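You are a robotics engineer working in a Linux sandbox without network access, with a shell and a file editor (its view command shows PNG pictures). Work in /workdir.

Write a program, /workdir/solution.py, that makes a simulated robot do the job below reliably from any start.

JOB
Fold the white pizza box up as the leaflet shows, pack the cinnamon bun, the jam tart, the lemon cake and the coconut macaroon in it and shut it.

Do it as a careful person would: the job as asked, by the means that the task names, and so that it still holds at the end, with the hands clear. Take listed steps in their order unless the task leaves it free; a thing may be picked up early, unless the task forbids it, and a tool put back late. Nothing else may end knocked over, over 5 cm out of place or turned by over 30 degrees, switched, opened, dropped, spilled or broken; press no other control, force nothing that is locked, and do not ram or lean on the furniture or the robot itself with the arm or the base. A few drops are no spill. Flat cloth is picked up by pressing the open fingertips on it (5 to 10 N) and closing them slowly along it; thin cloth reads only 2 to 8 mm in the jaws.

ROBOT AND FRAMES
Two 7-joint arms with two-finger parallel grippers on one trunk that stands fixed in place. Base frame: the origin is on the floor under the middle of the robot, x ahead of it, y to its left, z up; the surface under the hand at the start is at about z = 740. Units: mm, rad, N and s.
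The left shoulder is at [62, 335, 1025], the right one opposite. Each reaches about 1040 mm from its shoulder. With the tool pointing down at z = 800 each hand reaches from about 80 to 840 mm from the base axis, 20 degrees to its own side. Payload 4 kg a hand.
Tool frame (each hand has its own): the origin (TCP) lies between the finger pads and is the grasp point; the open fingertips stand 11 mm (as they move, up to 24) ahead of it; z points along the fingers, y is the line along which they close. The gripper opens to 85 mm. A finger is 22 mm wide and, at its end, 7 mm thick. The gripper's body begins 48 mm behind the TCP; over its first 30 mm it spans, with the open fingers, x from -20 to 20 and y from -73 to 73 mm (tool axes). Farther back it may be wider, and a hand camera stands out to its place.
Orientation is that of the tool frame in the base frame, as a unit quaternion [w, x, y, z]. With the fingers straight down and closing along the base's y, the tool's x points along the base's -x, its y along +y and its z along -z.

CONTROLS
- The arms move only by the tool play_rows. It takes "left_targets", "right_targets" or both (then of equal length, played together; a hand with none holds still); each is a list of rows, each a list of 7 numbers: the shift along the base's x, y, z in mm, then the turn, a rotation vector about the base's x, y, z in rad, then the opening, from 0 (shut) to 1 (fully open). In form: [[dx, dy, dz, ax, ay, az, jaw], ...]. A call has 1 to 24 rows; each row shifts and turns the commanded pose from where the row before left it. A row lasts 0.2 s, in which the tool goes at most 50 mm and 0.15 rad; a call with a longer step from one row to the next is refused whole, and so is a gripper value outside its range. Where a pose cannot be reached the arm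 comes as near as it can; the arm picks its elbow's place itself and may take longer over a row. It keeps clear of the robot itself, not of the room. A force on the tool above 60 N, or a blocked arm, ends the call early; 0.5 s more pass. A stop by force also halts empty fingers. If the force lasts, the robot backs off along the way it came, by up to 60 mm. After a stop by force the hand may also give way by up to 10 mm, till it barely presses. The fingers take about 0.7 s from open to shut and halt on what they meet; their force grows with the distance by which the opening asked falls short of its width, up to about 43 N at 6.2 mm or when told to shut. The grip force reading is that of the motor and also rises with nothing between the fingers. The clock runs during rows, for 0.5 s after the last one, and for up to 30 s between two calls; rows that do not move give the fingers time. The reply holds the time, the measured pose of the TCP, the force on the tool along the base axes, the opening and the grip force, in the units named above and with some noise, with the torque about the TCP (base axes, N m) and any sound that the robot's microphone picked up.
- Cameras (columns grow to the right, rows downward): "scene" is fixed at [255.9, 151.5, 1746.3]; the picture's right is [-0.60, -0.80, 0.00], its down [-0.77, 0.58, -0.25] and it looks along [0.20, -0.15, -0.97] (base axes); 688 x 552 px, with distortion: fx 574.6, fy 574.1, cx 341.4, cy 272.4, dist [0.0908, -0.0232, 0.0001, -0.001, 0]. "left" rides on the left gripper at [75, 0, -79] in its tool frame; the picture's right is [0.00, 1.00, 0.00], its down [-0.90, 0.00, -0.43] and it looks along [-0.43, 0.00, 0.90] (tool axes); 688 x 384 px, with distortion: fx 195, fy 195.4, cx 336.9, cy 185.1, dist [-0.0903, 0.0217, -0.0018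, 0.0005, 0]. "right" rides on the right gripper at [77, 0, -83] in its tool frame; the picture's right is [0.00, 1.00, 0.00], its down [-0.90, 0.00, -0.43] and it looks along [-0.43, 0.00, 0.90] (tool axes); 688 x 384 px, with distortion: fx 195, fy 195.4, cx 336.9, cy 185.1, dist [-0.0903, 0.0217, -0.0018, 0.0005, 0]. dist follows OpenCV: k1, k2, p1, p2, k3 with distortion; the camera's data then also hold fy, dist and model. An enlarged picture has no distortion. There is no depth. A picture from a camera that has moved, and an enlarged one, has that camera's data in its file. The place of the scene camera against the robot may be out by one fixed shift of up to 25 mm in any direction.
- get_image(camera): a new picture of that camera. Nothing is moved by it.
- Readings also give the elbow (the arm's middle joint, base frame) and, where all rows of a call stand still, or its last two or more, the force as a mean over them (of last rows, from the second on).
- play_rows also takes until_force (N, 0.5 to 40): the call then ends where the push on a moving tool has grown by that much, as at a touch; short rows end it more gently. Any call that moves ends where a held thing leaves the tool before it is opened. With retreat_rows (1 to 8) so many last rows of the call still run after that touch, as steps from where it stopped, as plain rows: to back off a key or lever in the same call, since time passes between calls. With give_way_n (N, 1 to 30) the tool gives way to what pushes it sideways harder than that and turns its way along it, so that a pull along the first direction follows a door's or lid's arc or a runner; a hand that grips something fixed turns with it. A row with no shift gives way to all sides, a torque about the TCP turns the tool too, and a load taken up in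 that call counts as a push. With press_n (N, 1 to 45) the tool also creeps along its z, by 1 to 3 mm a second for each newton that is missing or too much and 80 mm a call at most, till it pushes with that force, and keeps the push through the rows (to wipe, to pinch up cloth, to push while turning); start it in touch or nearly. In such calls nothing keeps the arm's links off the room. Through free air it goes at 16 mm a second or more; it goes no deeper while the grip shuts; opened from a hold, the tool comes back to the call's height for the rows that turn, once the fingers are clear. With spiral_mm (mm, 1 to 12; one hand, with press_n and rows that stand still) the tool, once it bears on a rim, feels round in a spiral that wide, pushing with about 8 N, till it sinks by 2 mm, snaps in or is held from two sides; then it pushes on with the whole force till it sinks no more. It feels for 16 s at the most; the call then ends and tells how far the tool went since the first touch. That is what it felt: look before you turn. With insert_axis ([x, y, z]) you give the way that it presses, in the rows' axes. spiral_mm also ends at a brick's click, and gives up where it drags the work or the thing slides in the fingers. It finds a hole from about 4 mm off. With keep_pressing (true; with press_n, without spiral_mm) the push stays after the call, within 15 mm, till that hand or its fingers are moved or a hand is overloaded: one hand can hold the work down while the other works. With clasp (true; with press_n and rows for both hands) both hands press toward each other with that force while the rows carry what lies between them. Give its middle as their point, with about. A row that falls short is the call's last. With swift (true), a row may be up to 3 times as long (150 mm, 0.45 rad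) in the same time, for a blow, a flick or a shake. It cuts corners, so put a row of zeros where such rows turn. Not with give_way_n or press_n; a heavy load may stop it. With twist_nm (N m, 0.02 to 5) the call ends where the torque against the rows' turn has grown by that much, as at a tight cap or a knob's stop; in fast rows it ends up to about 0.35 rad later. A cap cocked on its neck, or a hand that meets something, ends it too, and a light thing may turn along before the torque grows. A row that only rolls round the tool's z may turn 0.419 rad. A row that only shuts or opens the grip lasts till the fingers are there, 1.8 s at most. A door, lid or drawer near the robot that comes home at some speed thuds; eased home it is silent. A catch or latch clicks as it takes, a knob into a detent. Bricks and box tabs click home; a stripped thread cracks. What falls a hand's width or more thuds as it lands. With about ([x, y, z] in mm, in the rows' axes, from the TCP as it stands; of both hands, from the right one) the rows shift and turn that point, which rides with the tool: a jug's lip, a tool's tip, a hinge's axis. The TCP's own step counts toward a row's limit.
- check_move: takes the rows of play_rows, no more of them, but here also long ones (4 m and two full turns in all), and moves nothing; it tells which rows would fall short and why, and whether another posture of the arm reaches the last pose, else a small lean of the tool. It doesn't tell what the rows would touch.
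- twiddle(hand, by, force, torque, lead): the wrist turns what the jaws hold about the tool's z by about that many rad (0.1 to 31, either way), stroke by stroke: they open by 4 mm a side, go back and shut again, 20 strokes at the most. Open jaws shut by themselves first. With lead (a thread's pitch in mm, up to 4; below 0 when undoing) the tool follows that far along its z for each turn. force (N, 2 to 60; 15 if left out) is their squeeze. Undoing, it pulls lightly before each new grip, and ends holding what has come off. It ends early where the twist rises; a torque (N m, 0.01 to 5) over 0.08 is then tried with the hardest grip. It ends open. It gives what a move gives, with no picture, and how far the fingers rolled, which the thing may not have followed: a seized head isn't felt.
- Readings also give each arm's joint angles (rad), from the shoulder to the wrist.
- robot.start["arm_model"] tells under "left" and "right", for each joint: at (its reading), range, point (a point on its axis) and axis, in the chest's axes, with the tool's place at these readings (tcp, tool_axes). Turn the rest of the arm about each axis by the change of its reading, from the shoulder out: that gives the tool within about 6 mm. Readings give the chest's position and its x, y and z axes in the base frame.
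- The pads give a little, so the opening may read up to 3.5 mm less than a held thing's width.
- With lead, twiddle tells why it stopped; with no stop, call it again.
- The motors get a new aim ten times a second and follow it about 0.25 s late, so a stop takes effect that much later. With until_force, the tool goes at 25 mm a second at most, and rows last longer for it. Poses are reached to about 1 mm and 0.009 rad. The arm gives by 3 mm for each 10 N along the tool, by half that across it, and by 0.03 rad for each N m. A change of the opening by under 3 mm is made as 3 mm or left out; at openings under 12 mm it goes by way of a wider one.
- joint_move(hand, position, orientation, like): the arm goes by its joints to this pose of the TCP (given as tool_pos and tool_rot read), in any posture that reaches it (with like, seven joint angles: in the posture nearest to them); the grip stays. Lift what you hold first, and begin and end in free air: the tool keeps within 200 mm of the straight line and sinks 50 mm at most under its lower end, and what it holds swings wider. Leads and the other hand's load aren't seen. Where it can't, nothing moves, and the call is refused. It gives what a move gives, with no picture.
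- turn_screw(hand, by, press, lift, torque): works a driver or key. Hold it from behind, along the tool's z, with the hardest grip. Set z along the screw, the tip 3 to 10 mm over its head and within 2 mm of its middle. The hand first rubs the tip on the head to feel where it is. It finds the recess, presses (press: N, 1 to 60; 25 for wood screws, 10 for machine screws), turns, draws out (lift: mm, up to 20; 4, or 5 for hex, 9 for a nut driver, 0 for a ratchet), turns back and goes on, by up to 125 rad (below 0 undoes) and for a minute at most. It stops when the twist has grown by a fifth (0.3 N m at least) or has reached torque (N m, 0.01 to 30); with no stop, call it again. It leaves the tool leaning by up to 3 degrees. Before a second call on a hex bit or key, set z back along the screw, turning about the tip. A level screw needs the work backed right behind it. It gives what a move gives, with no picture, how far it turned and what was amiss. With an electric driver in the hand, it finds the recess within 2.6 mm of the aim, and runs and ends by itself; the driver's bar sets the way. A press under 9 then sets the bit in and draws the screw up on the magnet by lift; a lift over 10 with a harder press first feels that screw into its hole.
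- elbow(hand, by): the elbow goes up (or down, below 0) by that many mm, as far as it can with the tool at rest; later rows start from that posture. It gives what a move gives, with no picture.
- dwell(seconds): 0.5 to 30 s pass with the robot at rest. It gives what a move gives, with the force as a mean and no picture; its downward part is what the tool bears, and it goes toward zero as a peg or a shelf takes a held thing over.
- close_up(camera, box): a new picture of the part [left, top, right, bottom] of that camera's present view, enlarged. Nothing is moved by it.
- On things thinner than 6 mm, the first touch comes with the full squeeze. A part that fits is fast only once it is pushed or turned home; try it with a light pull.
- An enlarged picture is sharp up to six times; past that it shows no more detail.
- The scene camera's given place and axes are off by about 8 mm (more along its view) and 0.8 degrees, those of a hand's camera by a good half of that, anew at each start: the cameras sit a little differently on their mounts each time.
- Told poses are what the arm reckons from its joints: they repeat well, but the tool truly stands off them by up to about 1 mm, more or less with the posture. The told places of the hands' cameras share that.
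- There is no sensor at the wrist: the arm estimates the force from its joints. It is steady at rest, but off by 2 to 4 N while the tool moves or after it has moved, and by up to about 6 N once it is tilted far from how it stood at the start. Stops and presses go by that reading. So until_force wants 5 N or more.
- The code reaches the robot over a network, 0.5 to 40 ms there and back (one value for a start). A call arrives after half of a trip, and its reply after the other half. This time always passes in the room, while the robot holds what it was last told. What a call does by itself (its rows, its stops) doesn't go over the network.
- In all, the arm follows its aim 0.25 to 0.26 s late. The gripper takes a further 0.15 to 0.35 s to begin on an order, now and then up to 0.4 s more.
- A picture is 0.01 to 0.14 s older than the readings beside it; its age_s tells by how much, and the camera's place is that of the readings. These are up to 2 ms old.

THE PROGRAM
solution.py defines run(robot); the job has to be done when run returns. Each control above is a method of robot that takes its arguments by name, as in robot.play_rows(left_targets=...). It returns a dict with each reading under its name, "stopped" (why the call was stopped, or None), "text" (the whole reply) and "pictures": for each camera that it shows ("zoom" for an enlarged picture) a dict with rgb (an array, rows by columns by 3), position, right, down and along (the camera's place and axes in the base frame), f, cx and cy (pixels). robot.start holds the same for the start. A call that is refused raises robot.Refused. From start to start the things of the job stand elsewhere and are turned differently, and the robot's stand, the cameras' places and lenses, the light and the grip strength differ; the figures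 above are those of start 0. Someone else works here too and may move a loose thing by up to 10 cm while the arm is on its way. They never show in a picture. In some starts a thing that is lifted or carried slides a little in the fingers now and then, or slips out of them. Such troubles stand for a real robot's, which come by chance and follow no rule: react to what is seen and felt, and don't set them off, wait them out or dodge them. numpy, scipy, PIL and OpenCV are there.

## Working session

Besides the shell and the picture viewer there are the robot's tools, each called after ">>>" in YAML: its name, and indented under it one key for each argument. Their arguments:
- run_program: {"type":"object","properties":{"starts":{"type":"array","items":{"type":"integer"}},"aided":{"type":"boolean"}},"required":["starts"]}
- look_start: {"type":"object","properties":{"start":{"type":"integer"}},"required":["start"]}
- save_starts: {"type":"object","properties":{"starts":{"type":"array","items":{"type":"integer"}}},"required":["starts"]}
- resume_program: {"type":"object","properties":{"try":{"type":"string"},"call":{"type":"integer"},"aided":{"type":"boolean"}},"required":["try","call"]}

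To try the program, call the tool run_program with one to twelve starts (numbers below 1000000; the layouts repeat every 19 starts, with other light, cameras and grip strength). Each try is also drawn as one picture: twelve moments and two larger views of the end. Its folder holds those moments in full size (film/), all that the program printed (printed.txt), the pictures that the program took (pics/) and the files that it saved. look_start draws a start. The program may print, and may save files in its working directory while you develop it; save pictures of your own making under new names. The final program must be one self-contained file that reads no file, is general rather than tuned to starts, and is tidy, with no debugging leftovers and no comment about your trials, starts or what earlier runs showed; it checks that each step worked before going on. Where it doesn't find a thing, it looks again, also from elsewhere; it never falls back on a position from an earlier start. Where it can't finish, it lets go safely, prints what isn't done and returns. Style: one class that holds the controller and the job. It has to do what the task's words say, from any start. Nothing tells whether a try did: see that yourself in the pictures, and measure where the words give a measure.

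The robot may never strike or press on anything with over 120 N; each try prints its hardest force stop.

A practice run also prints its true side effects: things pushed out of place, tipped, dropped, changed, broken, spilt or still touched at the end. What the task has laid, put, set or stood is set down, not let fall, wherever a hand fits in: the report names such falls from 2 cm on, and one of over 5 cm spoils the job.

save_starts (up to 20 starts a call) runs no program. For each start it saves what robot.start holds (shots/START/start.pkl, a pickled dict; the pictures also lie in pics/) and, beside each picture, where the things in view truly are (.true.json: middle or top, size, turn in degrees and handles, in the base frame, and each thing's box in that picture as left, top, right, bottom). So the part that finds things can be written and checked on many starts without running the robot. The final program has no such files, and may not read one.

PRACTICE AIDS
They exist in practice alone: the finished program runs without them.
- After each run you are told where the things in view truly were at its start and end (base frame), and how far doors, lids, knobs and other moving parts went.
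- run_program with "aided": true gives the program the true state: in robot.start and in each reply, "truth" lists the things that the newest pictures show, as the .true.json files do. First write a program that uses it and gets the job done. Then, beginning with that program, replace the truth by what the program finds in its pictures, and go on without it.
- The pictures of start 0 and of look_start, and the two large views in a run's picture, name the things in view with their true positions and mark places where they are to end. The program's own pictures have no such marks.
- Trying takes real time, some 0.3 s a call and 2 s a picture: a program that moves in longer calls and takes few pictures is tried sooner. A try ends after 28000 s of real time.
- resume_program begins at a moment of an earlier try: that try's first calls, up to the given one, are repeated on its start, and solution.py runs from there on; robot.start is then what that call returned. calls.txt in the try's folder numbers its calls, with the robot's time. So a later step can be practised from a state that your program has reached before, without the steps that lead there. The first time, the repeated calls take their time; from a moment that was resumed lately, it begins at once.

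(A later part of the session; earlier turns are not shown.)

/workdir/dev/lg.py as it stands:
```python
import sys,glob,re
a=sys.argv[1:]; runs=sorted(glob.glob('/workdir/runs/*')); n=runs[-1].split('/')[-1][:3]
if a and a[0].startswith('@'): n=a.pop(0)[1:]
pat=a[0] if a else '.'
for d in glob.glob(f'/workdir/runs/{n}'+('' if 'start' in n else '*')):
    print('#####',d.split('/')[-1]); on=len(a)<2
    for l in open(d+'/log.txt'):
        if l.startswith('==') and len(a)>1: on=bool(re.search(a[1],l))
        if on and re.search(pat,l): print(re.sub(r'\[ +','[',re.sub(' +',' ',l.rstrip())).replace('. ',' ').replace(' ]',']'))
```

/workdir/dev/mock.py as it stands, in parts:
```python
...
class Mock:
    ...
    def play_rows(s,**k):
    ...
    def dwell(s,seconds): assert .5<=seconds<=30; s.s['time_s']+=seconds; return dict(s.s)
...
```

View /workdir/pics/f1016.png

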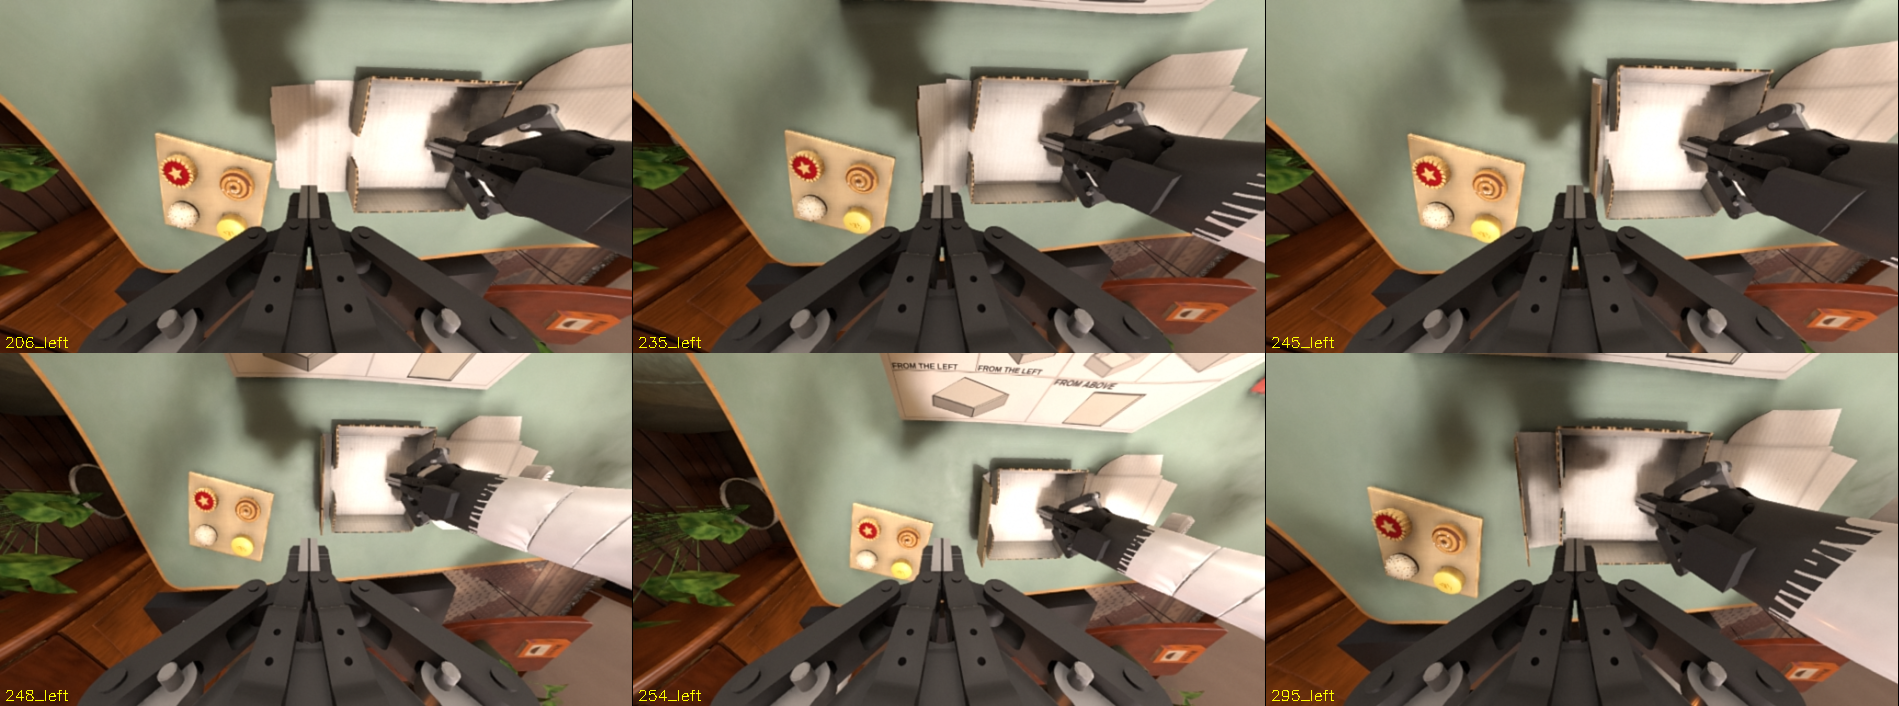

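```bash
cd /workdir && for r in 078_start1007 072_start84 072_start45 072_start18; do python3 dev/lg.py @$r 'bent|see stand_up.*S=| ear |see fold_ears' 'fold_sides|fold_ears' | cut -c1-190; done; grep -n "FW\|def bend" NOTES* notes* 2>/dev/null | head; ls; cat dev/ed.py
```

```text
##### 078_start1007
57 bent r[55.3 3.6 24] P[-17 -5 -15] box(-1.1,0.6,-0.2) nS143 nFE-16 nBE-16
63 see stand_up 0.88 mv1 nS=87 nBE=-22 nS=87 err(0.9,0.3,0.2)
100 bent r[-55.1 4.5 26.7] P[11 -2 -9] box(0.3,-0.4,-0.6) fS141 fFE-12 fBE-12
106 see stand_up 0.80 mv1 fS=85 fBE=-10 fS=85 err(0.7,0.3,0.2) fFE-9
109 bent r[-50.2 3.5 26.4] P[5 -4 -19] box(-0.8,-0.3,-0.3) fS147 fFE-27 fBE-27
115 see stand_up 0.82 mv0 fS=93 fBE=-39 fS=93 err(0.6,0.2,0.4) fFE+19
125 see fold_ears 0.90 mv0 nBE=-22 nS=87 err(0.6,0.4,0.2)
127 ear l[1.4 -35.5 5.9] P[1 1 -27] r[43.6 41.3 9.3] P[2 -5 -2] box(-4.5,-4.6,2.2) nS96 nBE170
132 see fold_ears 0.87 mv6 nBE=99 nS=87 err(0.6,0.3,0.2)
135 see fold_ears 0.87 mv0 fBE=-39 fS=94 err(0.6,0.3,0.1)
137 ear l[5.9 -31.7 6.1] P[-1 3 -28] r[-47.2 41.9 9.5] P[-3 -4 -3] box(2.5,-0.7,-1.7) nS87 nBE100 fBE170
142 see fold_ears 0.87 mv3 fBE=100 fS=92 err(0.5,0.2,0.2)
152 see fold_ears 0.83 mv0 nFE=-21 nS=87 err(0.9,-0.1,-0.1)
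154 ear l[40 -51.1 8.8] P[0 1 -1] r[-0.9 29.7 6.7] P[0 2 -28] box(-0.8,0.2,-0.0) nS92 nFE151
159 see fold_ears 0.81 mv0 nFE=90 nS=87 err(1.1,0.2,-0.1) nFE+2
162 see fold_ears 0.83 mv0 fFE=-38 fS=91 err(1.0,0.2,0.1)
164 ear l[-36.2 -50.3 7.8] P[-2 -1 -3] r[-1 29.6 6.8] P[0 1 -28] box(-0.9,-0.1,-0.0) nS86 nFE88 fFE146
169 see fold_ears 0.87 mv0 fFE=85 fS=83 err(0.7,0.4,0.3)
##### 072_start84
72 bent r[50.4 3.7 24.6] P[-9 1 -12] box(-6.5,-2.9,3.3) nS141 nFE-10 nBE-10
78 see stand_up 0.81 mv6 nS=104 nBE=-8 nS=104 err(0.7,0.8,0.1) nS-33 nFE-12 BAD
115 bent r[-51.8 5.2 27.2] P[14 1 -10] box(0.2,0.9,-0.3) fS142 fFE-14 fBE-14
121 see stand_up 0.70 mv2 fS=85 fBE=-13 fS=85 err(0.4,0.5,0.1) nS+21 fFE-8
124 bent r[-48 3.7 25.9] P[9 4 -19] box(-0.3,-0.1,-0.2) fS148 fFE-29 fBE-29
130 see stand_up 0.70 mv1 fS=93 fBE=-39 fS=93 err(0.2,0.7,0.1) nS+21 fFE+19
140 see fold_ears 0.89 mv1 nBE=-8 nS=83 err(0.0,0.7,0.0)
142 ear l[0.7 -30.8 6.6] P[1 -2 -25] r[47.7 40.8 8.5] P[2 0 -2] box(-0.5,-1.0,0.3) nS90 nBE164
147 see fold_ears 0.82 mv1 nBE=96 nS=82 err(0.2,-0.0,0.0)
150 see fold_ears 0.82 mv0 fBE=-39 fS=93 err(0.2,0.3,0.1)
152 ear l[1 -30.3 6.6] P[1 -1 -27] r[-45.2 40.9 7.8] P[-2 2 -2] box(-0.2,-0.4,-0.1) nS82 nBE96 fS88 fBE158
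157 see fold_ears 0.82 mv1 fBE=85 fS=84 err(0.2,0.0,0.0)
159 ear l[1 -29.8 6.6] P[1 -1 -26] r[-48 38.4 7.8] P[-1 -1 -2] box(-0.2,-0.0,-0.0) fS86 fBE161
164 see fold_ears 0.81 mv0 fBE=96 fS=84 err(0.2,0.2,0.0)
174 see fold_ears 0.84 mv0 nFE=-7 nS=82 err(-0.1,-0.1,0.3) nFE+2
176 ear l[38.3 -49.4 8.4] P[1 2 0] r[3.9 27.9 6] P[0 1 -28] box(0.1,0.1,-0.3) nS92 nFE149
181 see fold_ears 0.87 mv0 nFE=87 nS=82 err(0.0,0.0,0.4)
184 see fold_ears 0.86 mv0 fFE=-38 fS=85 err(0.0,0.1,0.3)
186 ear l[-38.1 -48.5 7.4] P[-2 0 0] r[3.7 27.8 6] P[0 1 -28] box(-0.0,-0.1,-0.3) nS82 nFE87 fS92 fFE147
191 see fold_ears 0.85 mv0 fFE=86 fS=90 err(0.1,-0.1,0.2)
##### 072_start45
58 bent r[-51 8 26.8] P[17 0 -12] box(1.4,-1.1,-0.4) fS143 fFE-15 fBE-15
64 see stand_up 0.91 mv1 fS=85 fBE=-12 fS=85 err(-0.3,1.1,0.1) fFE-8
67 bent r[-46 6.8 26.3] P[12 1 -24] box(0.5,-0.9,-0.2) fS149 fFE-32 fBE-32
73 see stand_up 0.90 mv0 fS=93 fBE=-40 fS=93 err(-0.3,1.0,0.2) fFE+19
108 bent r[53.1 8.6 25.1] P[-13 -3 -18] box(-1.1,-0.7,0.2) nS143 nFE-16 nBE-16
114 see stand_up 0.88 mv1 nS=86 nBE=-17 nS=86 err(-0.1,1.0,0.1)
124 see fold_ears 0.90 mv1 nBE=-17 nS=86 err(-0.2,0.6,0.1)
126 ear l[2 -30.8 6.4] P[1 -1 -27] r[46.7 45.1 8.6] P[4 -2 -3] box(0.2,-0.6,-0.1) nS91 nBE160
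131 see fold_ears 0.87 mv0 nBE=95 nS=86 err(-0.3,0.8,0.1)
134 see fold_ears 0.86 mv0 fBE=-40 fS=88 err(-0.3,0.8,0.1)
136 ear l[2.1 -31 6.4] P[1 -1 -27] r[-46.4 44.7 8.5] P[0 -1 -3] box(0.1,-0.8,-0.1) nS86 nBE94 fS91 fBE161
141 see fold_ears 0.88 mv0 fBE=85 fS=86 err(-0.3,0.6,0.1)
143 ear l[2 -30.7 6.4] P[1 -1 -27] r[-49.2 43.1 8.9] P[0 -2 -3] box(0.3,-0.6,-0.1) fBE165
148 see fold_ears 0.88 mv0 fBE=99 fS=87 err(-0.3,0.7,0.1)
158 see fold_ears 0.86 mv1 nFE=-16 nS=86 err(-0.0,-0.3,0.1)
160 ear l[39.3 -50.3 8.7] P[1 1 -5] r[0.9 34.3 6.3] P[1 -1 -27] box(0.0,0.3,-0.1) nS92 nFE150
165 see fold_ears 0.85 mv0 nFE=89 nS=84 err(-0.2,-0.6,0.1)
168 see fold_ears 0.85 mv0 fFE=-39 fS=88 err(-0.3,-0.6,0.1)
170 ear l[-38 -49 8.4] P[1 -1 -3] r[1.1 34.7 6.3] P[1 -1 -27] box(0.3,0.6,-0.1) nS85 nFE87 fS92 fFE149
175 see fold_ears 0.85 mv0 fFE=86 fS=88 err(-0.1,-0.4,-0.0)
##### 072_start18
57 bent l[-53.4 7.1 27.4] P[11 -2 -12] box(0.8,-0.1,0.4) fS141 fFE-12 fBE-12
63 see stand_up 0.82 mv2 fS=84 fBE=-11 fS=84 err(0.5,0.4,0.0) fFE-9
66 bent l[-47.3 5.5 27.5] P[5 -7 -23] box(-0.4,-0.5,0.0) fS147 fFE-28 fBE-27
72 see stand_up 0.79 mv0 fS=93 fBE=-40 fS=93 err(0.4,0.1,-0.1) fFE+19
139 bent l[58.5 4.6 22.9] P[-20 -4 -12] box(-0.4,0.3,0.0) nS142 nFE-13 nBE-13
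145 see stand_up 0.85 mv1 nS=85 nBE=-12 nS=85 err(0.4,0.5,-0.0) nFE-8
148 bent l[50.6 5.3 24.6] P[-13 -6 -22] box(-0.1,-0.5,0.2) nS148 nFE-29 nBE-29
154 see stand_up 0.83 mv0 nS=93 nBE=-40 nS=93 err(0.4,0.2,0.0) nFE+19
164 see fold_ears 0.89 mv0 nBE=-40 nS=94 err(0.4,0.3,0.1)
166 ear l[46.4 42.5 8.7] P[0 -2 -5] r[-1.8 -32.1 6.7] P[-1 4 -27] box(-2.9,-2.7,-0.7) nS96 nBE170
171 see fold_ears 0.92 mv3 nBE=103 nS=92 err(0.3,0.2,-0.1)
174 see fold_ears 0.92 mv0 fBE=-39 fS=90 err(0.3,0.3,-0.2)
176 ear l[-44.7 41.9 8] P[-5 -2 -2] r[0.4 -29.8 6.7] P[-1 4 -27] box(-0.3,-0.3,0.2) nS92 nBE103 fS92 fBE160
181 see fold_ears 0.90 mv0 fBE=86 fS=86 err(0.4,-0.2,-0.1)
191 see fold_ears 0.87 mv1 nFE=-39 nS=92 err(-0.4,-0.7,-0.4)
193 ear l[3.5 30.7 6.8] P[0 2 -27] r[37.6 -50.9 7.4] P[-1 3 -5] box(0.4,1.1,0.4) nFE150 nBE100
198 see fold_ears 0.86 mv1 nFE=89 nS=91 err(-0.4,-0.2,-0.3)
201 see fold_ears 0.85 mv0 fFE=-40 fS=87 err(-0.5,-0.3,-0.2)
203 ear l[3.7 30 7] P[-1 2 -27] r[-40.6 -51.3 8.1] P[-2 3 -6] box(0.6,0.6,0.3) nFE88 fS92 fFE153
208 see fold_ears 0.87 mv1 fFE=90 fS=91 err(-0.4,-0.5,-0.3)
dev
pics
runs
shots
solution.py
src
src_035
src_045b
src_076
start0
def sub(f,*pairs):
    f='/workdir/'+f; s=open(f).read()
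    for a,b in pairs:
        assert s.count(a)==1,(f,a,s.count(a)); s=s.replace(a,b)
    open(f,'w').write(s)
def between(f,a,b,new):
    f='/workdir/'+f; s=open(f).read(); i=s.index(a); j=s.index(b,i) if b else len(s); open(f,'w').write(s[:i]+new+s[j:])
```

```bash
cd /workdir && grep -H "stopped" runs/0[67]*/log.txt | grep -v "left the tool" | cut -c6-260 | tail; python3 - <<'E'
import glob,re
for d in sorted(glob.glob('/workdir/runs/07[67]_*')):
    L=[l.split() for l in open(d+'/calls.txt')]
    if d[-4:] in('1002','1003','1004','1006','1010','1015','1011'):
        s=''.join(l[3][0] for l in L)
        o='';i=0
        for m in re.finditer(r'(.)\1*',s):
            c=m.group(1);n=len(m.group())
            o+= f'{n}' if c=='p' else ('.' if c=='g' else c+(f'[{m.end()}]' if c=='d' else ''))
        print(d[-4:],len(L),o)
E
```

```text
078_start1010/log.txt:   ! 475 play_rows ['pack_all', 'pack', 'pick'] ["stopped in row 15 (left hand): the force on the tool changed by as much as was asked; the commanded pose now lies on the row's line, as far along as the tool got"]
078_start1010/log.txt:   ! 502 play_rows ['pack_all', 'pack', 'pick'] ["stopped in row 15 (left hand): the force on the tool changed by as much as was asked; the commanded pose now lies on the row's line, as far along as the tool got"]
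078_start1015/log.txt:   ! 387 play_rows ['pack_all', 'pack', 'pick'] ["stopped in row 15 (left hand): the force on the tool changed by as much as was asked; the commanded pose now lies on the row's line, as far along as the tool got"]
078_start1015/log.txt:   ! 416 play_rows ['pack_all', 'pack', 'pick'] ["stopped in row 15 (left hand): the force on the tool changed by as much as was asked; the commanded pose now lies on the row's line, as far along as the tool got"]
078_start1015/log.txt:   ! 443 play_rows ['pack_all', 'pack', 'pick'] ["stopped in row 15 (left hand): the force on the tool changed by as much as was asked; the commanded pose now lies on the row's line, as far along as the tool got"]
078_start1015/log.txt:   ! 470 play_rows ['pack_all', 'pack', 'pick'] ["stopped in row 15 (left hand): the force on the tool changed by as much as was asked; the commanded pose now lies on the row's line, as far along as the tool got"]
078_start1016/log.txt:   ! 396 play_rows ['pack_all', 'pack', 'pick'] ["stopped in row 14 (left hand): the force on the tool changed by as much as was asked; the commanded pose now lies on the row's line, as far along as the tool got"]
078_start1016/log.txt:   ! 423 play_rows ['pack_all', 'pack', 'pick'] ["stopped in row 15 (left hand): the force on the tool changed by as much as was asked; the commanded pose now lies on the row's line, as far along as the tool got"]
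078_start1016/log.txt:   ! 450 play_rows ['pack_all', 'pack', 'pick'] ["stopped in row 15 (left hand): the force on the tool changed by as much as was asked; the commanded pose now lies on the row's line, as far along as the tool got"]
078_start1016/log.txt:   ! 477 play_rows ['pack_all', 'pack', 'pick'] ["stopped in row 15 (left hand): the force on the tool changed by as much as was asked; the commanded pose now lies on the row's line, as far along as the tool got"]
1002 542 j1.1.2.1.1.1.1.2.1.1.1.1.2.4.10.1.11.1.13.3d[89]3.3d[98]3.10.6.2.4.15.3d[151]3.3.4.2d[169]2.1.2d[179]2.3.4.2d[196]2.1.2d[206]2.1.14.3d[233]5.4d[245]2.19d[269]4.6.1.4.13.4.4d[314]2d[317]3.6.1.13.3d[351]3.1.14.3d[379]3.1.4.4d[397]3.2d[405]2.4.c1.c1.c4d[430]1.5.c1.c1.c1.c4d[453]1d[459]1.5.c1.c1.c1.c4d[486]1.5.c1.c1.c1.c4d[513]1.5.c2.10d[536]2d[539]1.1
1003 559 j1.1.2.1.1.1.1.2.1.1.1.1.2.4.9.1.14.3d[73]3.3d[82]3.10.6.2.4.15.3d[135]3.3d[144]3.3.4.2d[162]2.1.2d[172]2.3.4.2d[189]2.1.2d[199]2.1.14.3d[226]5.4d[238]2.6d[249]3d[253]11.8d[275]10d[286]4.6.2.4.14.4.4d[333]2d[336]3.6.1.13.3d[370]3.1.14.3d[398]3.1.4.4d[416]3.2d[424]2.4.c1.c1.c4d[449]1.5.c1.c1.c1.c4d[476]1.5.c1.c1.c1.c4d[503]1.5.c1.c1.c1.c4d[530]1.5.c2.10d[553]2d[556]1.1
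1004 505 j1.1.2.1.1.1.1.2.1.1.1.1.1.4.15.3d[59]3.3d[68]3.7.2.4.14.3d[110]3.3.4.2d[128]2.1.2d[138]2.3.4.2d[155]2.1.2d[165]2.1.14.3d[192]6.4d[205]2.19d[229]4.6.2.4.13.4.4d[275]2d[278]3.6.1.13.3d[312]3.1.14.3d[340]3.1.4.4d[358]3.2d[366]2.4.c1.c1.c4d[391]1.5.c1.c1.c1.c3d[413]2d[420]1.5.c1.c1.c1.c3d[442]2d[449]1.5.c1.c1.c1.c4d[476]1.5.c2.10d[499]2d[502]1.1
1006 508 j1.1.2.1.1.1.1.2.1.1.1.1.1.4.15.3d[59]3.3d[68]3.7.2.4.14.3d[110]3.3d[119]3.3.4.2d[137]2.1.2d[147]2.3.4.2d[164]2.1.2d[174]2.1.14.3d[201]5.4d[213]2.17d[235]4.2.4.13.4.4d[274]2d[277]3.6.1.13.4d[312]3.1.14.3d[340]3.1.4.4d[358]3.2d[366]2.4.c1.c1.c4d[391]2.5.c1.c1.c1.c4d[419]2.5.c2.c1.c1.c4d[448]2.5.c1.c1.c1.c3d[471]2d[478]2.5.c2.10d[502]2d[505]1.1
1010 607 j1.1.2.1.1.1.1.2.1.1.1.1.1.4.12.1.12.3d[73]3.3d[82]3.10.1.4.15.3d[127]3.3d[136]3.3.4.2d[154]2.1.2d[164]2.3.4.2d[181]2.1.2d[191]2.1.15.3d[219]6.4d[232]2.16d[253]4.6.2.4.14.4.4d[300]2d[303]3.6.2.10.1.10.1.10.1.10.1.13.3d[398]3.1.11.1.14.3d[442]3.1.4.1.4d[462]3.2d[470]2.4.c1.c1.c4d[495]1.5.c1.c1.c1.c4d[522]1.5.c1.c1.c1.c4d[549]1.2d[554]4.c1.c1.c1.c4d[578]1.5.c2.10d[601]2d[604]1.1
1011 511 j1.1.2.1.1.1.1.2.1.1.1.1.1.4.14.3d[58]3.7.2.4.15.3d[101]3.3d[110]3.3.4.2d[128]2.1.2d[138]2.2d[145]2.3.4.2d[162]2.1.2d[172]2.1.14.3d[199]5.4d[211]2.7d[223]12d[236]4.6.1.4.13.4.4d[281]2d[284]3.6.1.13.3d[318]3.1.14.3d[346]3.1.4.4d[364]3.2d[372]2.4.c1.c1.c4d[397]1.5.c1.c1.c1.c4d[424]1d[426]1.5.c1.c1.c1.c3d[448]2d[455]1.5.c1.c1.c1.c4d[482]1.5.c2.10d[505]2d[508]1.1
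1015 630 j1.1.2.1.1.1.1.2.1.1.1.1.1.4.12.1.13.3d[74]3.7.2.4.15.3d[117]3.3d[126]3.3.4.2d[144]2.1.2d[154]2.3.4.2d[171]2.1.2d[181]2.1.14.3d[208]5.4d[220]2.1.1.17.7.6.7d[272]4.5.6d[291]12.18d[324]4.6.2.4.14.4.4d[371]2d[374]3.6.2.12.3d[408]3.1.10.1.12.1.13.3d[467]3.1.4.4d[485]3.2d[493]2.4.c1.c1.c4d[518]1.5.c1.c1.c1.c4d[545]1.5.c1.c1.c1.c4d[572]1.5.c1.c1.c1.c3d[594]2d[601]1.5.c2.10d[624]2d[627]1.1
```

```bash
cd /workdir && python3 dev/lg.py @078_start1010 'push|^ \|' | cut -c1-170;  python3 dev/lg.py @078_start1015 'push|^ \|' | cut -c1-170; sed -n 258,296p src/p6_job.py
```

```text
##### 078_start1010
42 push l[0.2 -30 6.9] P[2 0 -26] r[91 5.7 2.8] P[-12 1 -5] w68.4/7.0 box(0.8,-1.1,-0.2)
 |-0 r47 N12 T-5 |1 r48 N11 T1 |5 r47 N10 T2 |10 r47 N11 T3 |16 r47 N10 T5 |20 r47 N11 T5 |26 r47 N11 T5 |35 r47 N11 T6 |45 r47 N11 T5 |56 r47 N11 T6
95 push l[-0.8 -30.2 6.9] P[-3 0 -32] r[-91.3 6.2 2.3] P[12 0 -4] w67.5/7.3 box(0.2,-0.1,-0.0)
 |-1 r48 N12 T-4 |0 r46 N12 T0 |5 r46 N11 T2 |9 r46 N12 T3 |15 r46 N12 T5 |20 r46 N12 T5 |25 r46 N11 T5 |35 r46 N9 T5 |45 r46 N9 T5 |54 r46 N10 T4 |63 r47 N11 T5
201 push l[-2.8 -150.1 2.5] P[1 12 -6] w67.5/6.8 r[0.2 32.7 6.4] P[0 -4 -33] box(-0.0,-0.2,0.2) fFE88
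 |-1 r46 N12 T-6 |-1 r46 N11 T-1 |5 r46 N11 T0 |9 r46 N13 T1 |16 r46 N11 T3 |20 r46 N12 T2 |26 r46 N11 T3 |34 r46 N12 T5 |45 r46 N11 T5 |56 r47 N11 T4
276 push l[-1.7 167.3 7.3] P[1 2 -24] r[-0.6 289.1 2.9] P[0 -11 -5] w68.1/7.6 box(0.0,-1.1,-0.1)
 |-0 r39 N11 T-5 |1 r38 N12 T-0 |7 r38 N11 T1 |13 r38 N13 T3 |18 r38 N11 T4 |25 r37 N10 T4 |38 r38 N10 T5 |50 r38 N11 T5 |62 r39 N12 T5
320 push l[-2.1 167.8 7] P[1 4 -26] r[79 202.2 2.5] P[-12 0 -4] w67.5/7.3 box(0.5,-1.0,0.1 tilt1) FL62
 |-1 r40 N12 T-5 |1 r39 N10 T1 |7 r38 N11 T3 |13 r37 N9 T5 |20 r37 N9 T6 |35 r31 N-0 T1
335 push l[-2.1 168 7] P[1 3 -25] r[78.3 202.1 2.2] P[-11 -1 -8] w68.4/7.6 box(0.2,-0.7,0.1 tilt1) nW3
 |3 r39 N11 T-8 |4 r39 N9 T1 |9 r39 N9 T3 |14 r39 N9 T4 |20 r39 N8 T6 |26 r39 N9 T7 |38 r39 N9 T7 |50 r39 N7 T6 |63 r38 N4 T6
362 push l[-1.9 168 7] P[-3 3 -25] r[-78.6 201.4 2.1] P[11 0 -11] w68.1/8.7 box(0.1,-0.7,-0.0 tilt1) nW96
 |-2 r39 N11 T-11 |-1 r39 N15 T-3 |2 r39 N14 T1 |7 r38 N12 T3 |13 r38 N11 T5 |18 r38 N12 T6 |25 r39 N10 T6 |37 r38 N10 T6 |49 r39 N9 T5 |61 r39 N10 T6
526 push l[-1.5 -91.2 32.4] P[0 1 0] r[0.7 17.6 80] P[-1 -1 0] box(-0.0,1.4,-0.0) BW91 LID66
##### 078_start1015
43 push l[0.4 -30.6 7.7] P[0 -1 -24] r[91.1 5.4 2.9] P[-11 0 -5] w68.4/7.4 box(0.1,0.4,0.0)
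 |-0 r47 N11 T-5 |0 r47 N10 T2 |6 r46 N9 T4 |11 r45 N10 T4 |15 r45 N11 T5 |20 r45 N11 T6 |26 r45 N9 T6 |37 r45 N9 T6 |50 r45 N13 T5 |60 r46 N11 T7
85 push l[0.5 -30.5 6.7] P[-3 0 -31] r[-90.7 4.8 2.5] P[12 1 -5] w67.5/5.9 box(0.3,0.4,0.0)
 |-1 r47 N11 T-5 |0 r47 N14 T3 |4 r47 N12 T2 |9 r47 N11 T3 |13 r47 N12 T8 |18 r47 N10 T7 |23 r47 N9 T5 |34 r47 N9 T6 |43 r47 N9 T5 |51 r47 N11 T7 |62 r47 N10 T8
177 push l[-1.1 -149.5 2.8] P[0 11 -8] w68.7/7.4 r[0.3 30.2 6.9] P[0 -3 -34] box(0.4,0.3,-0.0) fFE88
 |-0 r45 N11 T-8 |-0 r45 N11 T-3 |2 r45 N11 T1 |7 r45 N10 T1 |12 r45 N13 T2 |19 r45 N11 T3 |23 r46 N12 T4 |33 r46 N12 T5 |43 r46 N9 T5 |55 r47 N11 T6 |65 r48 N12 T6
258 push l[0.4 166.7 7] P[-1 2 -25] r[-0.6 289.3 3] P[-2 -10 -8] w69.6/9.0 box(0.4,0.5,-0.0)
 |-0 r39 N10 T-8 |0 r38 N14 T-1 |5 r38 N12 T2 |11 r38 N9 T4 |17 r38 N12 T4 |24 r38 N12 T4 |37 r38 N10 T4 |50 r39 N9 T4 |63 r39 N11 T4
301 push l[0.5 165.4 6.8] P[2 -1 -22] r[78.5 205 2.7] P[-12 1 -4] w69.3/8.0 box(0.2,-0.1,-0.1 tilt1) FL62
 |-1 r39 N12 T-5 |0 r39 N13 T1 |5 r39 N9 T3 |10 r38 N9 T6 |16 r38 N10 T7 |24 r37 N9 T6 |38 r37 N10 T7 |51 r38 N10 T7 |66 r39 N10 T8
328 push l[0.4 165.7 6.9] P[-3 1 -25] r[-77.9 204.3 2.1] P[11 1 -8] w68.7/8.0 box(0.8,-0.1,0.2 tilt1) nW96
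 |-2 r39 N11 T-8 |-1 r38 N14 T0 |2 r37 N13 T2 |9 r37 N12 T5 |14 r37 N12 T6 |21 r37 N10 T8 |27 r37 N9 T7 |41 r37 N12 T7 |52 r38 N9 T6 |63 r39 N8 T7
496 push l[0.5 -92 31.9] P[-1 0 1] r[0.4 19 83.4] P[2 2 0] box(0.2,0.4,0.2) BW91 LID63
        raise JobFailed('the flap does not take its crease')

    def lid_pose(self, back, lid, radius):
        """Shut fingers behind the lid, so far from its hinge, with the back wall and the lid at these angles."""
        along, under = slope(BACK, back + lid)
        point = (0, 81.6, CARD / 2) + 49 * slope(BACK, back)[0] + radius * along + under * (0, 9, 3)
        return self.pose(self.aft, point, down(FAR, 20, BACK))

    def fold_lid(self):
        """Folds the wings, raises the lid again and creases its hinge."""
        hand, axes = self.aft, down(FAR, 20, BACK)
        for side in (1, -1):
            self.stand_up(('wing', side), 168, 89, 158)
        for top in (60, 75, 85):
            self.hoist_lid(*[[(chain, max(20 - 0.8 * chain, -30)) for chain in chains]
                             for chains in (range(5, top + 1, 5), range(top, 24, -5))])
            self.grip(hand, 50)
            self.angles['back'] = 12.0
            self.inspect(hand, 280, FAR, 'back', height=210)
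            if self.outline('lid')[:, 2].max() < 24:
                continue
            self.move(hand, self.pose(hand, (0, 330, 170), axes), self.pose(hand, (0, 315, 16), axes))
            self.move(hand, *[self.pose(hand, (0, 85, -25) + 202 * slope(BACK, back)[0], axes)
                              for back in (12, 20, 30, 40, 50, 60)],
                      *[self.lid_pose(back, lid, 140) for back, lid in ((70, 0), (80, 0), (90, 0), (90, 25))], step=20)
            self.log('creased', [hand])
            self.wait(5)
            self.move(hand, *[self.lid_pose(back, 0, 140) for back in (90, 75, 60, 45, 35)],
                      self.pose(hand, (0, 300, 130), axes), self.pose(hand, (0, 300, 220), axes), step=20)
            self.angles.update(back=44.0, lid=8.0)
            self.inspect(hand, 230, FAR, 'back', 'lid', height=250)
            if self.angles['back'] > 25:
                self.let_go()
                self.retire(hand)
                return
        raise JobFailed('the lid does not stay up')

    # ---------------------------------------------------------------- packing
```

```bash
cd /workdir && python3 - <<'E'
import glob
def show(r,a,b):
    L=[l.split() for l in open(glob.glob(f'/workdir/runs/07[67]_start{r}')[0]+'/calls.txt')]
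    print(r,' '.join(f"{L[i][0]}{L[i][3][0]}:{float(L[i][1])-float(L[i-1][1]):.1f}" for i in range(a-1,b)))
show(1004,189,232);show(1010,216,256);show(1011,196,239);show(1006,304,316);show(1011,311,322);show(1004,495,505);show(1006,498,508);show(1010,597,607);show(1011,501,511)
E
grep -h "  !" runs/078*/log.txt runs/072*/log.txt | grep -v "pick'\|lower'\|heard\|left the tool" | cut -c1-250 | head -20
```

```text
1004 189p:2.6 190p:3.9 191p:3.8 192d:4.5 193p:1.8 194p:0.9 195p:1.0 196p:1.1 197p:1.4 198p:1.6 199g:0.4 200g:0.3 201p:3.1 202p:3.4 203p:1.7 204p:2.8 205d:5.5 206p:2.5 207p:1.1 208g:0.4 209g:0.3 210p:4.0 211p:2.2 212p:1.7 213p:2.4 214p:2.0 215p:1.9 216p:2.1 217p:1.7 218p:1.1 219p:1.1 220p:3.0 221p:1.7 222p:2.4 223p:1.7 224p:2.1 225p:2.9 226p:1.2 227p:0.9 228p:0.9 229d:3.6 230p:2.7 231p:2.3 232p:1.7
1010 216p:2.6 217p:3.5 218p:3.7 219d:4.5 220p:1.7 221p:0.7 222p:0.9 223p:1.1 224p:1.3 225p:1.7 226g:0.3 227g:0.3 228p:3.3 229p:3.3 230p:1.7 231p:2.7 232d:5.6 233p:2.5 234p:0.9 235g:0.3 236g:0.3 237p:4.6 238p:2.1 239p:1.7 240p:1.9 241p:2.0 242p:1.3 243p:2.0 244p:1.2 245p:1.1 246p:1.1 247p:2.9 248p:1.5 249p:2.0 250p:2.9 251p:1.1 252p:0.9 253d:3.5 254p:2.8 255p:1.5 256p:2.1
1011 196p:2.7 197p:3.5 198p:3.7 199d:4.5 200p:1.8 201p:0.9 202p:1.7 203p:1.5 204p:1.6 205g:0.4 206g:0.3 207p:3.4 208p:3.4 209p:1.8 210p:2.7 211d:5.5 212p:2.7 213p:0.9 214g:0.3 215g:0.4 216p:4.1 217p:2.2 218p:1.7 219p:2.4 220p:2.4 221p:1.9 222p:1.2 223d:1.5 224p:0.9 225p:1.3 226p:1.7 227p:1.1 228p:1.1 229p:3.4 230p:1.5 231p:2.6 232p:1.7 233p:1.9 234p:3.0 235p:1.1 236d:3.5 237p:2.3 238p:1.7 239p:1.8
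1006 304p:1.1 305p:1.4 306g:0.3 307g:0.3 308p:2.6 309p:1.2 310p:2.9 311p:1.5 312d:5.5 313p:1.5 314p:0.7 315p:1.9 316g:0.3
1011 311p:1.2 312p:1.3 313g:0.3 314g:0.4 315p:2.5 316p:2.8 317p:1.5 318d:5.5 319p:1.6 320p:0.7 321p:2.5 322g:0.3
1004 495p:2.7 496p:1.4 497p:2.0 498p:0.9 499d:6.6 500p:4.5 501p:1.5 502d:10.6 503p:3.4 504g:0.4 505p:8.2
1006 498p:2.7 499p:1.4 500p:2.7 501p:1.4 502d:6.5 503p:4.5 504p:4.3 505d:10.5 506p:3.3 507g:0.3 508p:4.6
1010 597p:2.8 598p:1.4 599p:1.9 600p:2.2 601d:6.5 602p:4.5 603p:1.7 604d:10.5 605p:3.2 606g:0.3 607p:10.0
1011 501p:2.8 502p:1.4 503p:1.9 504p:1.0 505d:6.5 506p:4.5 507p:2.3 508d:10.5 509p:3.3 510g:0.3 511p:7.1
   ! 205 play_rows ['fold_front', 'raise_front', 'grip'] ['stopped in row 1 (right hand): the force on the tool passed its limit at 60 N (the readings are from after the stop); the commanded pose is now the measured one']
   ! 259 play_rows ['fold_front', 'raise_front', 'grip'] ['stopped in row 1 (right hand): the force on the tool passed its limit at 60 N (the readings are from after the stop); the commanded pose is now the measured one']
   ! 216 play_rows ['fold_front', 'raise_front', 'grip'] ['stopped in row 1 (right hand): the force on the tool passed its limit at 60 N (the readings are from after the stop); the commanded pose is now the measured one']
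```

```bash
cd /workdir && grep -h -B3 -A3 "passed its limit" runs/072*/log.txt | sed 's/  */ /g' | cut -c1-200; grep -h " hoist l\| hoist r" runs/07[28]*/log.txt | sed 's/  */ /g' | grep FW | cut -c1-120
```

```text
199 see lift_edge 0.83 mv1 err(0.2,-0.7,-0.1) 
201 scoop l[ 1.3 -139.7 15.5] P[ 0 -6 0] w3.2/23.0 box(0.1,0.6,-0.1) FW6 WT17 IW36
202 hoist l[ 3. -81. 68.8] P[-1 5 8] w2.9/23.1 box(1.5,-0.4,0.4 tilt1) FW90 WT1 IW-1 nFE90 fFE90
 ! 205 play_rows ['fold_front', 'raise_front', 'grip'] ['stopped in row 1 (right hand): the force on the tool passed its limit at 60 N (the readings are from after the stop); the commanded pose is now
210 see raise_front 0.80 mv2 FW=49 IW=13 err(0.2,-0.9,-0.1) 
212 up l[ 1.5 -89.9 60. ] P[ 0 2 -1] box(-0.2,0.9,0.2) WT8 IW11 fS84
213 over l[ -0.4 -67.1 55.9] P[ 1 5 -8] box(-0.4,0.8,0.1) FW92 WT60 IW21 nFE115 fFE102
--
253 see lift_edge 0.75 mv0 err(-0.4,-1.2,-0.1) 
255 scoop l[ -1. -140.9 17.3] P[ 1 -5 1] w2.9/34.7 box(0.4,1.2,0.1) FW7 WT10 IW42
256 hoist l[ -0.9 -79.1 73.1] P[ 0 4 10] w2.9/34.6 box(1.0,1.4,0.4 tilt2) FW90 WT-4 IW2 BW2 nFE90 fFE90
 ! 259 play_rows ['fold_front', 'raise_front', 'grip'] ['stopped in row 1 (right hand): the force on the tool passed its limit at 60 N (the readings are from after the stop); the commanded pose is now
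264 see raise_front 0.75 mv2 FW=48 IW=12 err(-0.8,0.1,-0.4) FW-2
266 up l[ 1.6 -89.1 60.2] P[0 3 2] box(0.8,-0.1,0.4) WT6 IW19 BW0 nS88
267 over l[ 0.8 -63.9 55.2] P[-2 3 -4] box(0.8,-0.1,0.4) WT57 IW31 nFE106 fFE100
--
210 see lift_edge 0.80 mv0 err(0.0,-0.4,-0.0) 
212 scoop l[ 0.2 -138.3 15.5] P[ 4 -5 4] w2.9/22.5 box(-0.0,0.5,0.1) FW8 WT15 IW35
213 hoist l[ 1.2 -78. 71.6] P[-4 6 10] w2.9/22.7 box(0.4,0.1,0.4 tilt3) FW91 WT1 IW-4 BW3 nFE91 fFE90
 ! 216 play_rows ['fold_front', 'raise_front', 'grip'] ['stopped in row 1 (right hand): the force on the tool passed its limit at 60 N (the readings are from after the stop); the commanded pose is now
221 see raise_front 0.78 mv1 FW=50 IW=10 err(0.8,-0.5,-0.2) 
223 up l[ 0.1 -90.2 59.6] P[-1 1 1] box(-0.9,0.5,0.1) WT8 IW10 BW0 fS88
224 over l[ -1.3 -69.5 56.4] P[-1 9 -9] box(-0.8,0.6,0.1) WT57 IW20 nFE101 fFE117
231 hoist r[ -0.1 -79.7 70.7] P[-3 5 8] w2.7/35.9 box(0.6,-0.6,-0.2 tilt2) FW90 WT3 IW-5 BW2 nFE90
197 hoist l[ -0.4 -78.7 72.7] P[0 4 8] w2.9/22.1 box(0.6,1.7,0.3 tilt2) FW90 WT-2 IW1 BW2 nFE90 fFE90
202 hoist l[ 3. -81. 68.8] P[-1 5 8] w2.9/23.1 box(1.5,-0.4,0.4 tilt1) FW90 WT1 IW-1 nFE90 fFE90
200 hoist l[ 0.9 -79. 70.7] P[0 4 7] w2.9/26.9 box(1.3,1.0,0.4 tilt3) FW90 WT-1 IW-1 BW3 nFE90 fFE90
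256 hoist l[ -0.9 -79.1 73.1] P[ 0 4 10] w2.9/34.6 box(1.0,1.4,0.4 tilt2) FW90 WT-4 IW2 BW2 nFE90 fFE90
213 hoist l[ 1.2 -78. 71.6] P[-4 6 10] w2.9/22.7 box(0.4,0.1,0.4 tilt3) FW91 WT1 IW-4 BW3 nFE91 fFE90
200 hoist l[ 0.9 -78.3 70.6] P[-3 3 9] w2.9/25.7 box(1.6,1.2,0.1 tilt2) FW90 WT-1 IW-1 BW2 nFE90 fFE90
201 hoist r[ 2.2 -79.8 72.1] P[-1 4 8] w2.9/32.9 box(-0.2,-0.7,0.3 tilt3) FW90 WT-1 IW-2 BW3 nFE90 fS90 fFE90
191 hoist l[ 1.7 -79.8 72. ] P[-2 3 11] w2.8/28.0 box(-0.5,-0.2,0.3 tilt2) FW90 WT-1 IW-1 BW2 nFE90 fFE90
216 hoist l[ -1.2 -79.5 71.6] P[1 4 6] w2.7/37.9 box(0.7,1.0,0.1 tilt3) FW89 WT1 IW-2 BW3 nFE90 fFE90
193 hoist l[ 1. -80.8 68.3] P[-3 4 7] w3.3/25.7 box(0.6,-0.1,0.5 tilt1) FW90 WT3 IW-3 fFE90
207 hoist l[ 0.5 -79.9 66.7] P[-2 3 8] w2.9/37.5 box(0.7,1.1,-0.1 tilt1) FW90 WT1 IW-1 BW2 nFE90 fFE90
```

```bash
cd /workdir && cat > solution.py <<'E'
def run(robot):
    def show(t,r):
        print(t,r['time_s'],r['left_tool_pos'],r['left_force'],r['left_opening'],r['left_finger_force'],'|',r['right_tool_pos'],r['right_force'],r['stopped'])
    show('start',robot.start)
    show('dwell',robot.dwell(seconds=.5))
    for w in (6,12,20,40,60):
        show(w,robot.play_rows(left_targets=[[0,0,0,0,0,0,w/85]]*2))
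    raise SystemExit('probe only')
E
```

```text
(no output)
```

>>> resume_program:
  try: "076_start1004"
  call: 194

```text
start 1004: the program crashed; ended at 351 s after 6 calls; force stops 0; side effects: cake box is still touched; picture: runs/079_start1004/film.png
truly, at the start (base frame, mm): white pizza box middle [328.0, -187.0, 741.0], turned -154.0 degrees; cinnamon bun middle [423.0, 121.0, 759.0], turned 115.0 degrees; white pizza box inside top [328.0, -188.0, 743.0], turned -154.0 degrees; jam tart middle [387.0, 197.0, 759.0], turned -165.0 degrees; lemon cake middle [347.0, 85.0, 760.0], turned -85.0 degrees; coconut macaroon middle [311.0, 161.0, 761.0], turned -5.0 degrees; white pizza box left lid wing middle [501.0, -337.0, 741.0], turned to 0.0 degrees (shut 90.0, open 0.0); white pizza box lid middle [418.0, -373.0, 741.0], turned to 0.0 degrees (shut 90.0, open 0.0); white pizza box left back ear middle [465.0, -238.0, 741.0], turned to 0.0 degrees (shut 90.0, open 0.0); white pizza box lid flap middle [460.0, -460.0, 741.0], turned to 0.0 degrees (shut 90.0, open 0.0); white pizza box back wall middle [374.0, -282.0, 741.0], turned to -0.0 degrees (shut 90.0, open 0.0); white pizza box right lid wing middle [337.0, -416.0, 741.0], turned to 0.0 degrees (shut 90.0, open 0.0); small cake board middle [367.0, 141.0, 744.0], turned -65.0 degrees; white pizza box left side middle [419.0, -143.0, 741.0], turned to -0.0 degrees (shut 90.0, open 0.0); white pizza box right back ear middle [283.0, -326.0, 741.0], turned to 0.0 degrees (shut 90.0, open 0.0); small red t-shirt middle [673.0, -551.0, 772.0], its own corners (two of the hem, then the upper outer ends) [[594.0, -555.0, 741.0], [666.0, -547.0, 741.0], [722.0, -649.0, 741.0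], [618.0, -474.0, 741.0]], the middle of its top edge [757.0, -573.0, 745.0], 20% lying open
truly, at the end (base frame, mm): white pizza box middle [420.0, -158.0, 741.0], turned -176.0 degrees; cinnamon bun middle [423.0, 121.0, 759.0], turned 115.0 degrees; white pizza box inside top [420.0, -159.0, 743.0], turned -176.0 degrees; jam tart middle [387.0, 197.0, 759.0], turned -165.0 degrees; lemon cake middle [347.0, 85.0, 760.0], turned -85.0 degrees; coconut macaroon middle [311.0, 161.0, 761.0], turned -5.0 degrees; white pizza box inner wall middle [410.0, -28.0, 805.0], turned to 4.0 degrees (shut 90.0, open 0.0); white pizza box wall top middle [411.0, -42.0, 782.0], turned to 5.8 degrees (shut 90.0, open 0.0); white pizza box left back ear middle [476.0, -229.0, 767.0], turned to 95.6 degrees (shut 90.0, open 0.0); white pizza box right back ear middle [375.0, -239.0, 768.0], turned to 90.6 degrees (shut 90.0, open 0.0); white pizza box front wall middle [412.0, -60.0, 760.0], turned to 49.3 degrees (shut 90.0, open 0.0); white pizza box back wall middle [428.0, -264.0, 741.0], turned to 0.0 degrees (shut 90.0, open 0.0); white pizza box right front ear middle [364.0, -83.0, 769.0], turned to 88.5 degrees (shut 90.0, open 0.0); white pizza box left front ear middle [462.0, -74.0, 767.0], turned to 86.1 degrees (shut 90.0, open 0.0); white pizza box left side middle [497.0, -152.0, 766.0], turned to 87.7 degrees (shut 90.0, open 0.0); white pizza box right side middle [341.0, -164.0, 766.0], turned to 84.9 degrees (shut 90.0, open 0.0)
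truly, parts that move: white pizza box left lid wing turns from 90 (shut) to 0 (open) degrees: 0 at the start, 0 to 0 on the way, 0 at the end; white pizza box lid turns from 90 (shut) to 0 (open) degrees: 0 at the start, 0 to 0 on the way, -0 at the end; white pizza box left back ear turns from 90 (shut) to 0 (open) degrees: 0 at the start, -73.2 to 163.7 on the way, 95.6 at the end; white pizza box lid flap turns from 90 (shut) to 0 (open) degrees: 0 at the start, 0 to 0 on the way, 0 at the end; white pizza box back wall turns from 90 (shut) to 0 (open) degrees: -0 at the start, -0 to 3.5 on the way, 0 at the end; white pizza box right lid wing turns from 90 (shut) to 0 (open) degrees: 0 at the start, 0 to 0 on the way, 0 at the end; white pizza box left side turns from 90 (shut) to 0 (open) degrees: -0 at the start, -0 to 159.2 on the way, 87.7 at the end; white pizza box right back ear turns from 90 (shut) to 0 (open) degrees: 0 at the start, -43.8 to 155.7 on the way, 90.6 at the end
start 342.6 [409.4, -39.1, 823.2] [1.3, -2.1, -8.4] 3.3 24.8 | [423.1, -198.4, 769.5] [-2.8, -0.2, 39.4] None
dwell 343.6 [409.4, -39.1, 823.0] [0.8, -2.3, -8.7] 3.3 24.7 | [423.1, -198.4, 769.4] [-2.8, -0.1, 39.5] None
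6 345.2 [409.0, -38.1, 822.9] [0.5, 1.8, 0.5] 5.9 1.2 | [423.2, -198.2, 768.4] [-0.9, 0.2, 36.9] None
12 346.4 [408.4, -37.9, 822.0] [0.0, 1.0, -0.2] 12.1 0.7 | [423.2, -198.2, 768.4] [-1.0, 0.1, 36.9] None
20 347.7 [409.1, -37.7, 822.2] [0.3, 1.1, -0.5] 20.0 0.2 | [423.2, -198.2, 768.4] [-1.1, 0.1, 36.9] None
40 349.2 [408.4, -38.6, 822.3] [0.3, 0.7, -0.3] 40.0 0.1 | [423.2, -198.2, 768.4] [-0.9, 0.1, 36.9] None
60 350.6 [408.7, -38.4, 821.8] [0.6, 0.8, -0.1] 60.1 0.0 | [423.2, -198.2, 768.4] [-0.9, 0.1, 36.9] None
probe only
```

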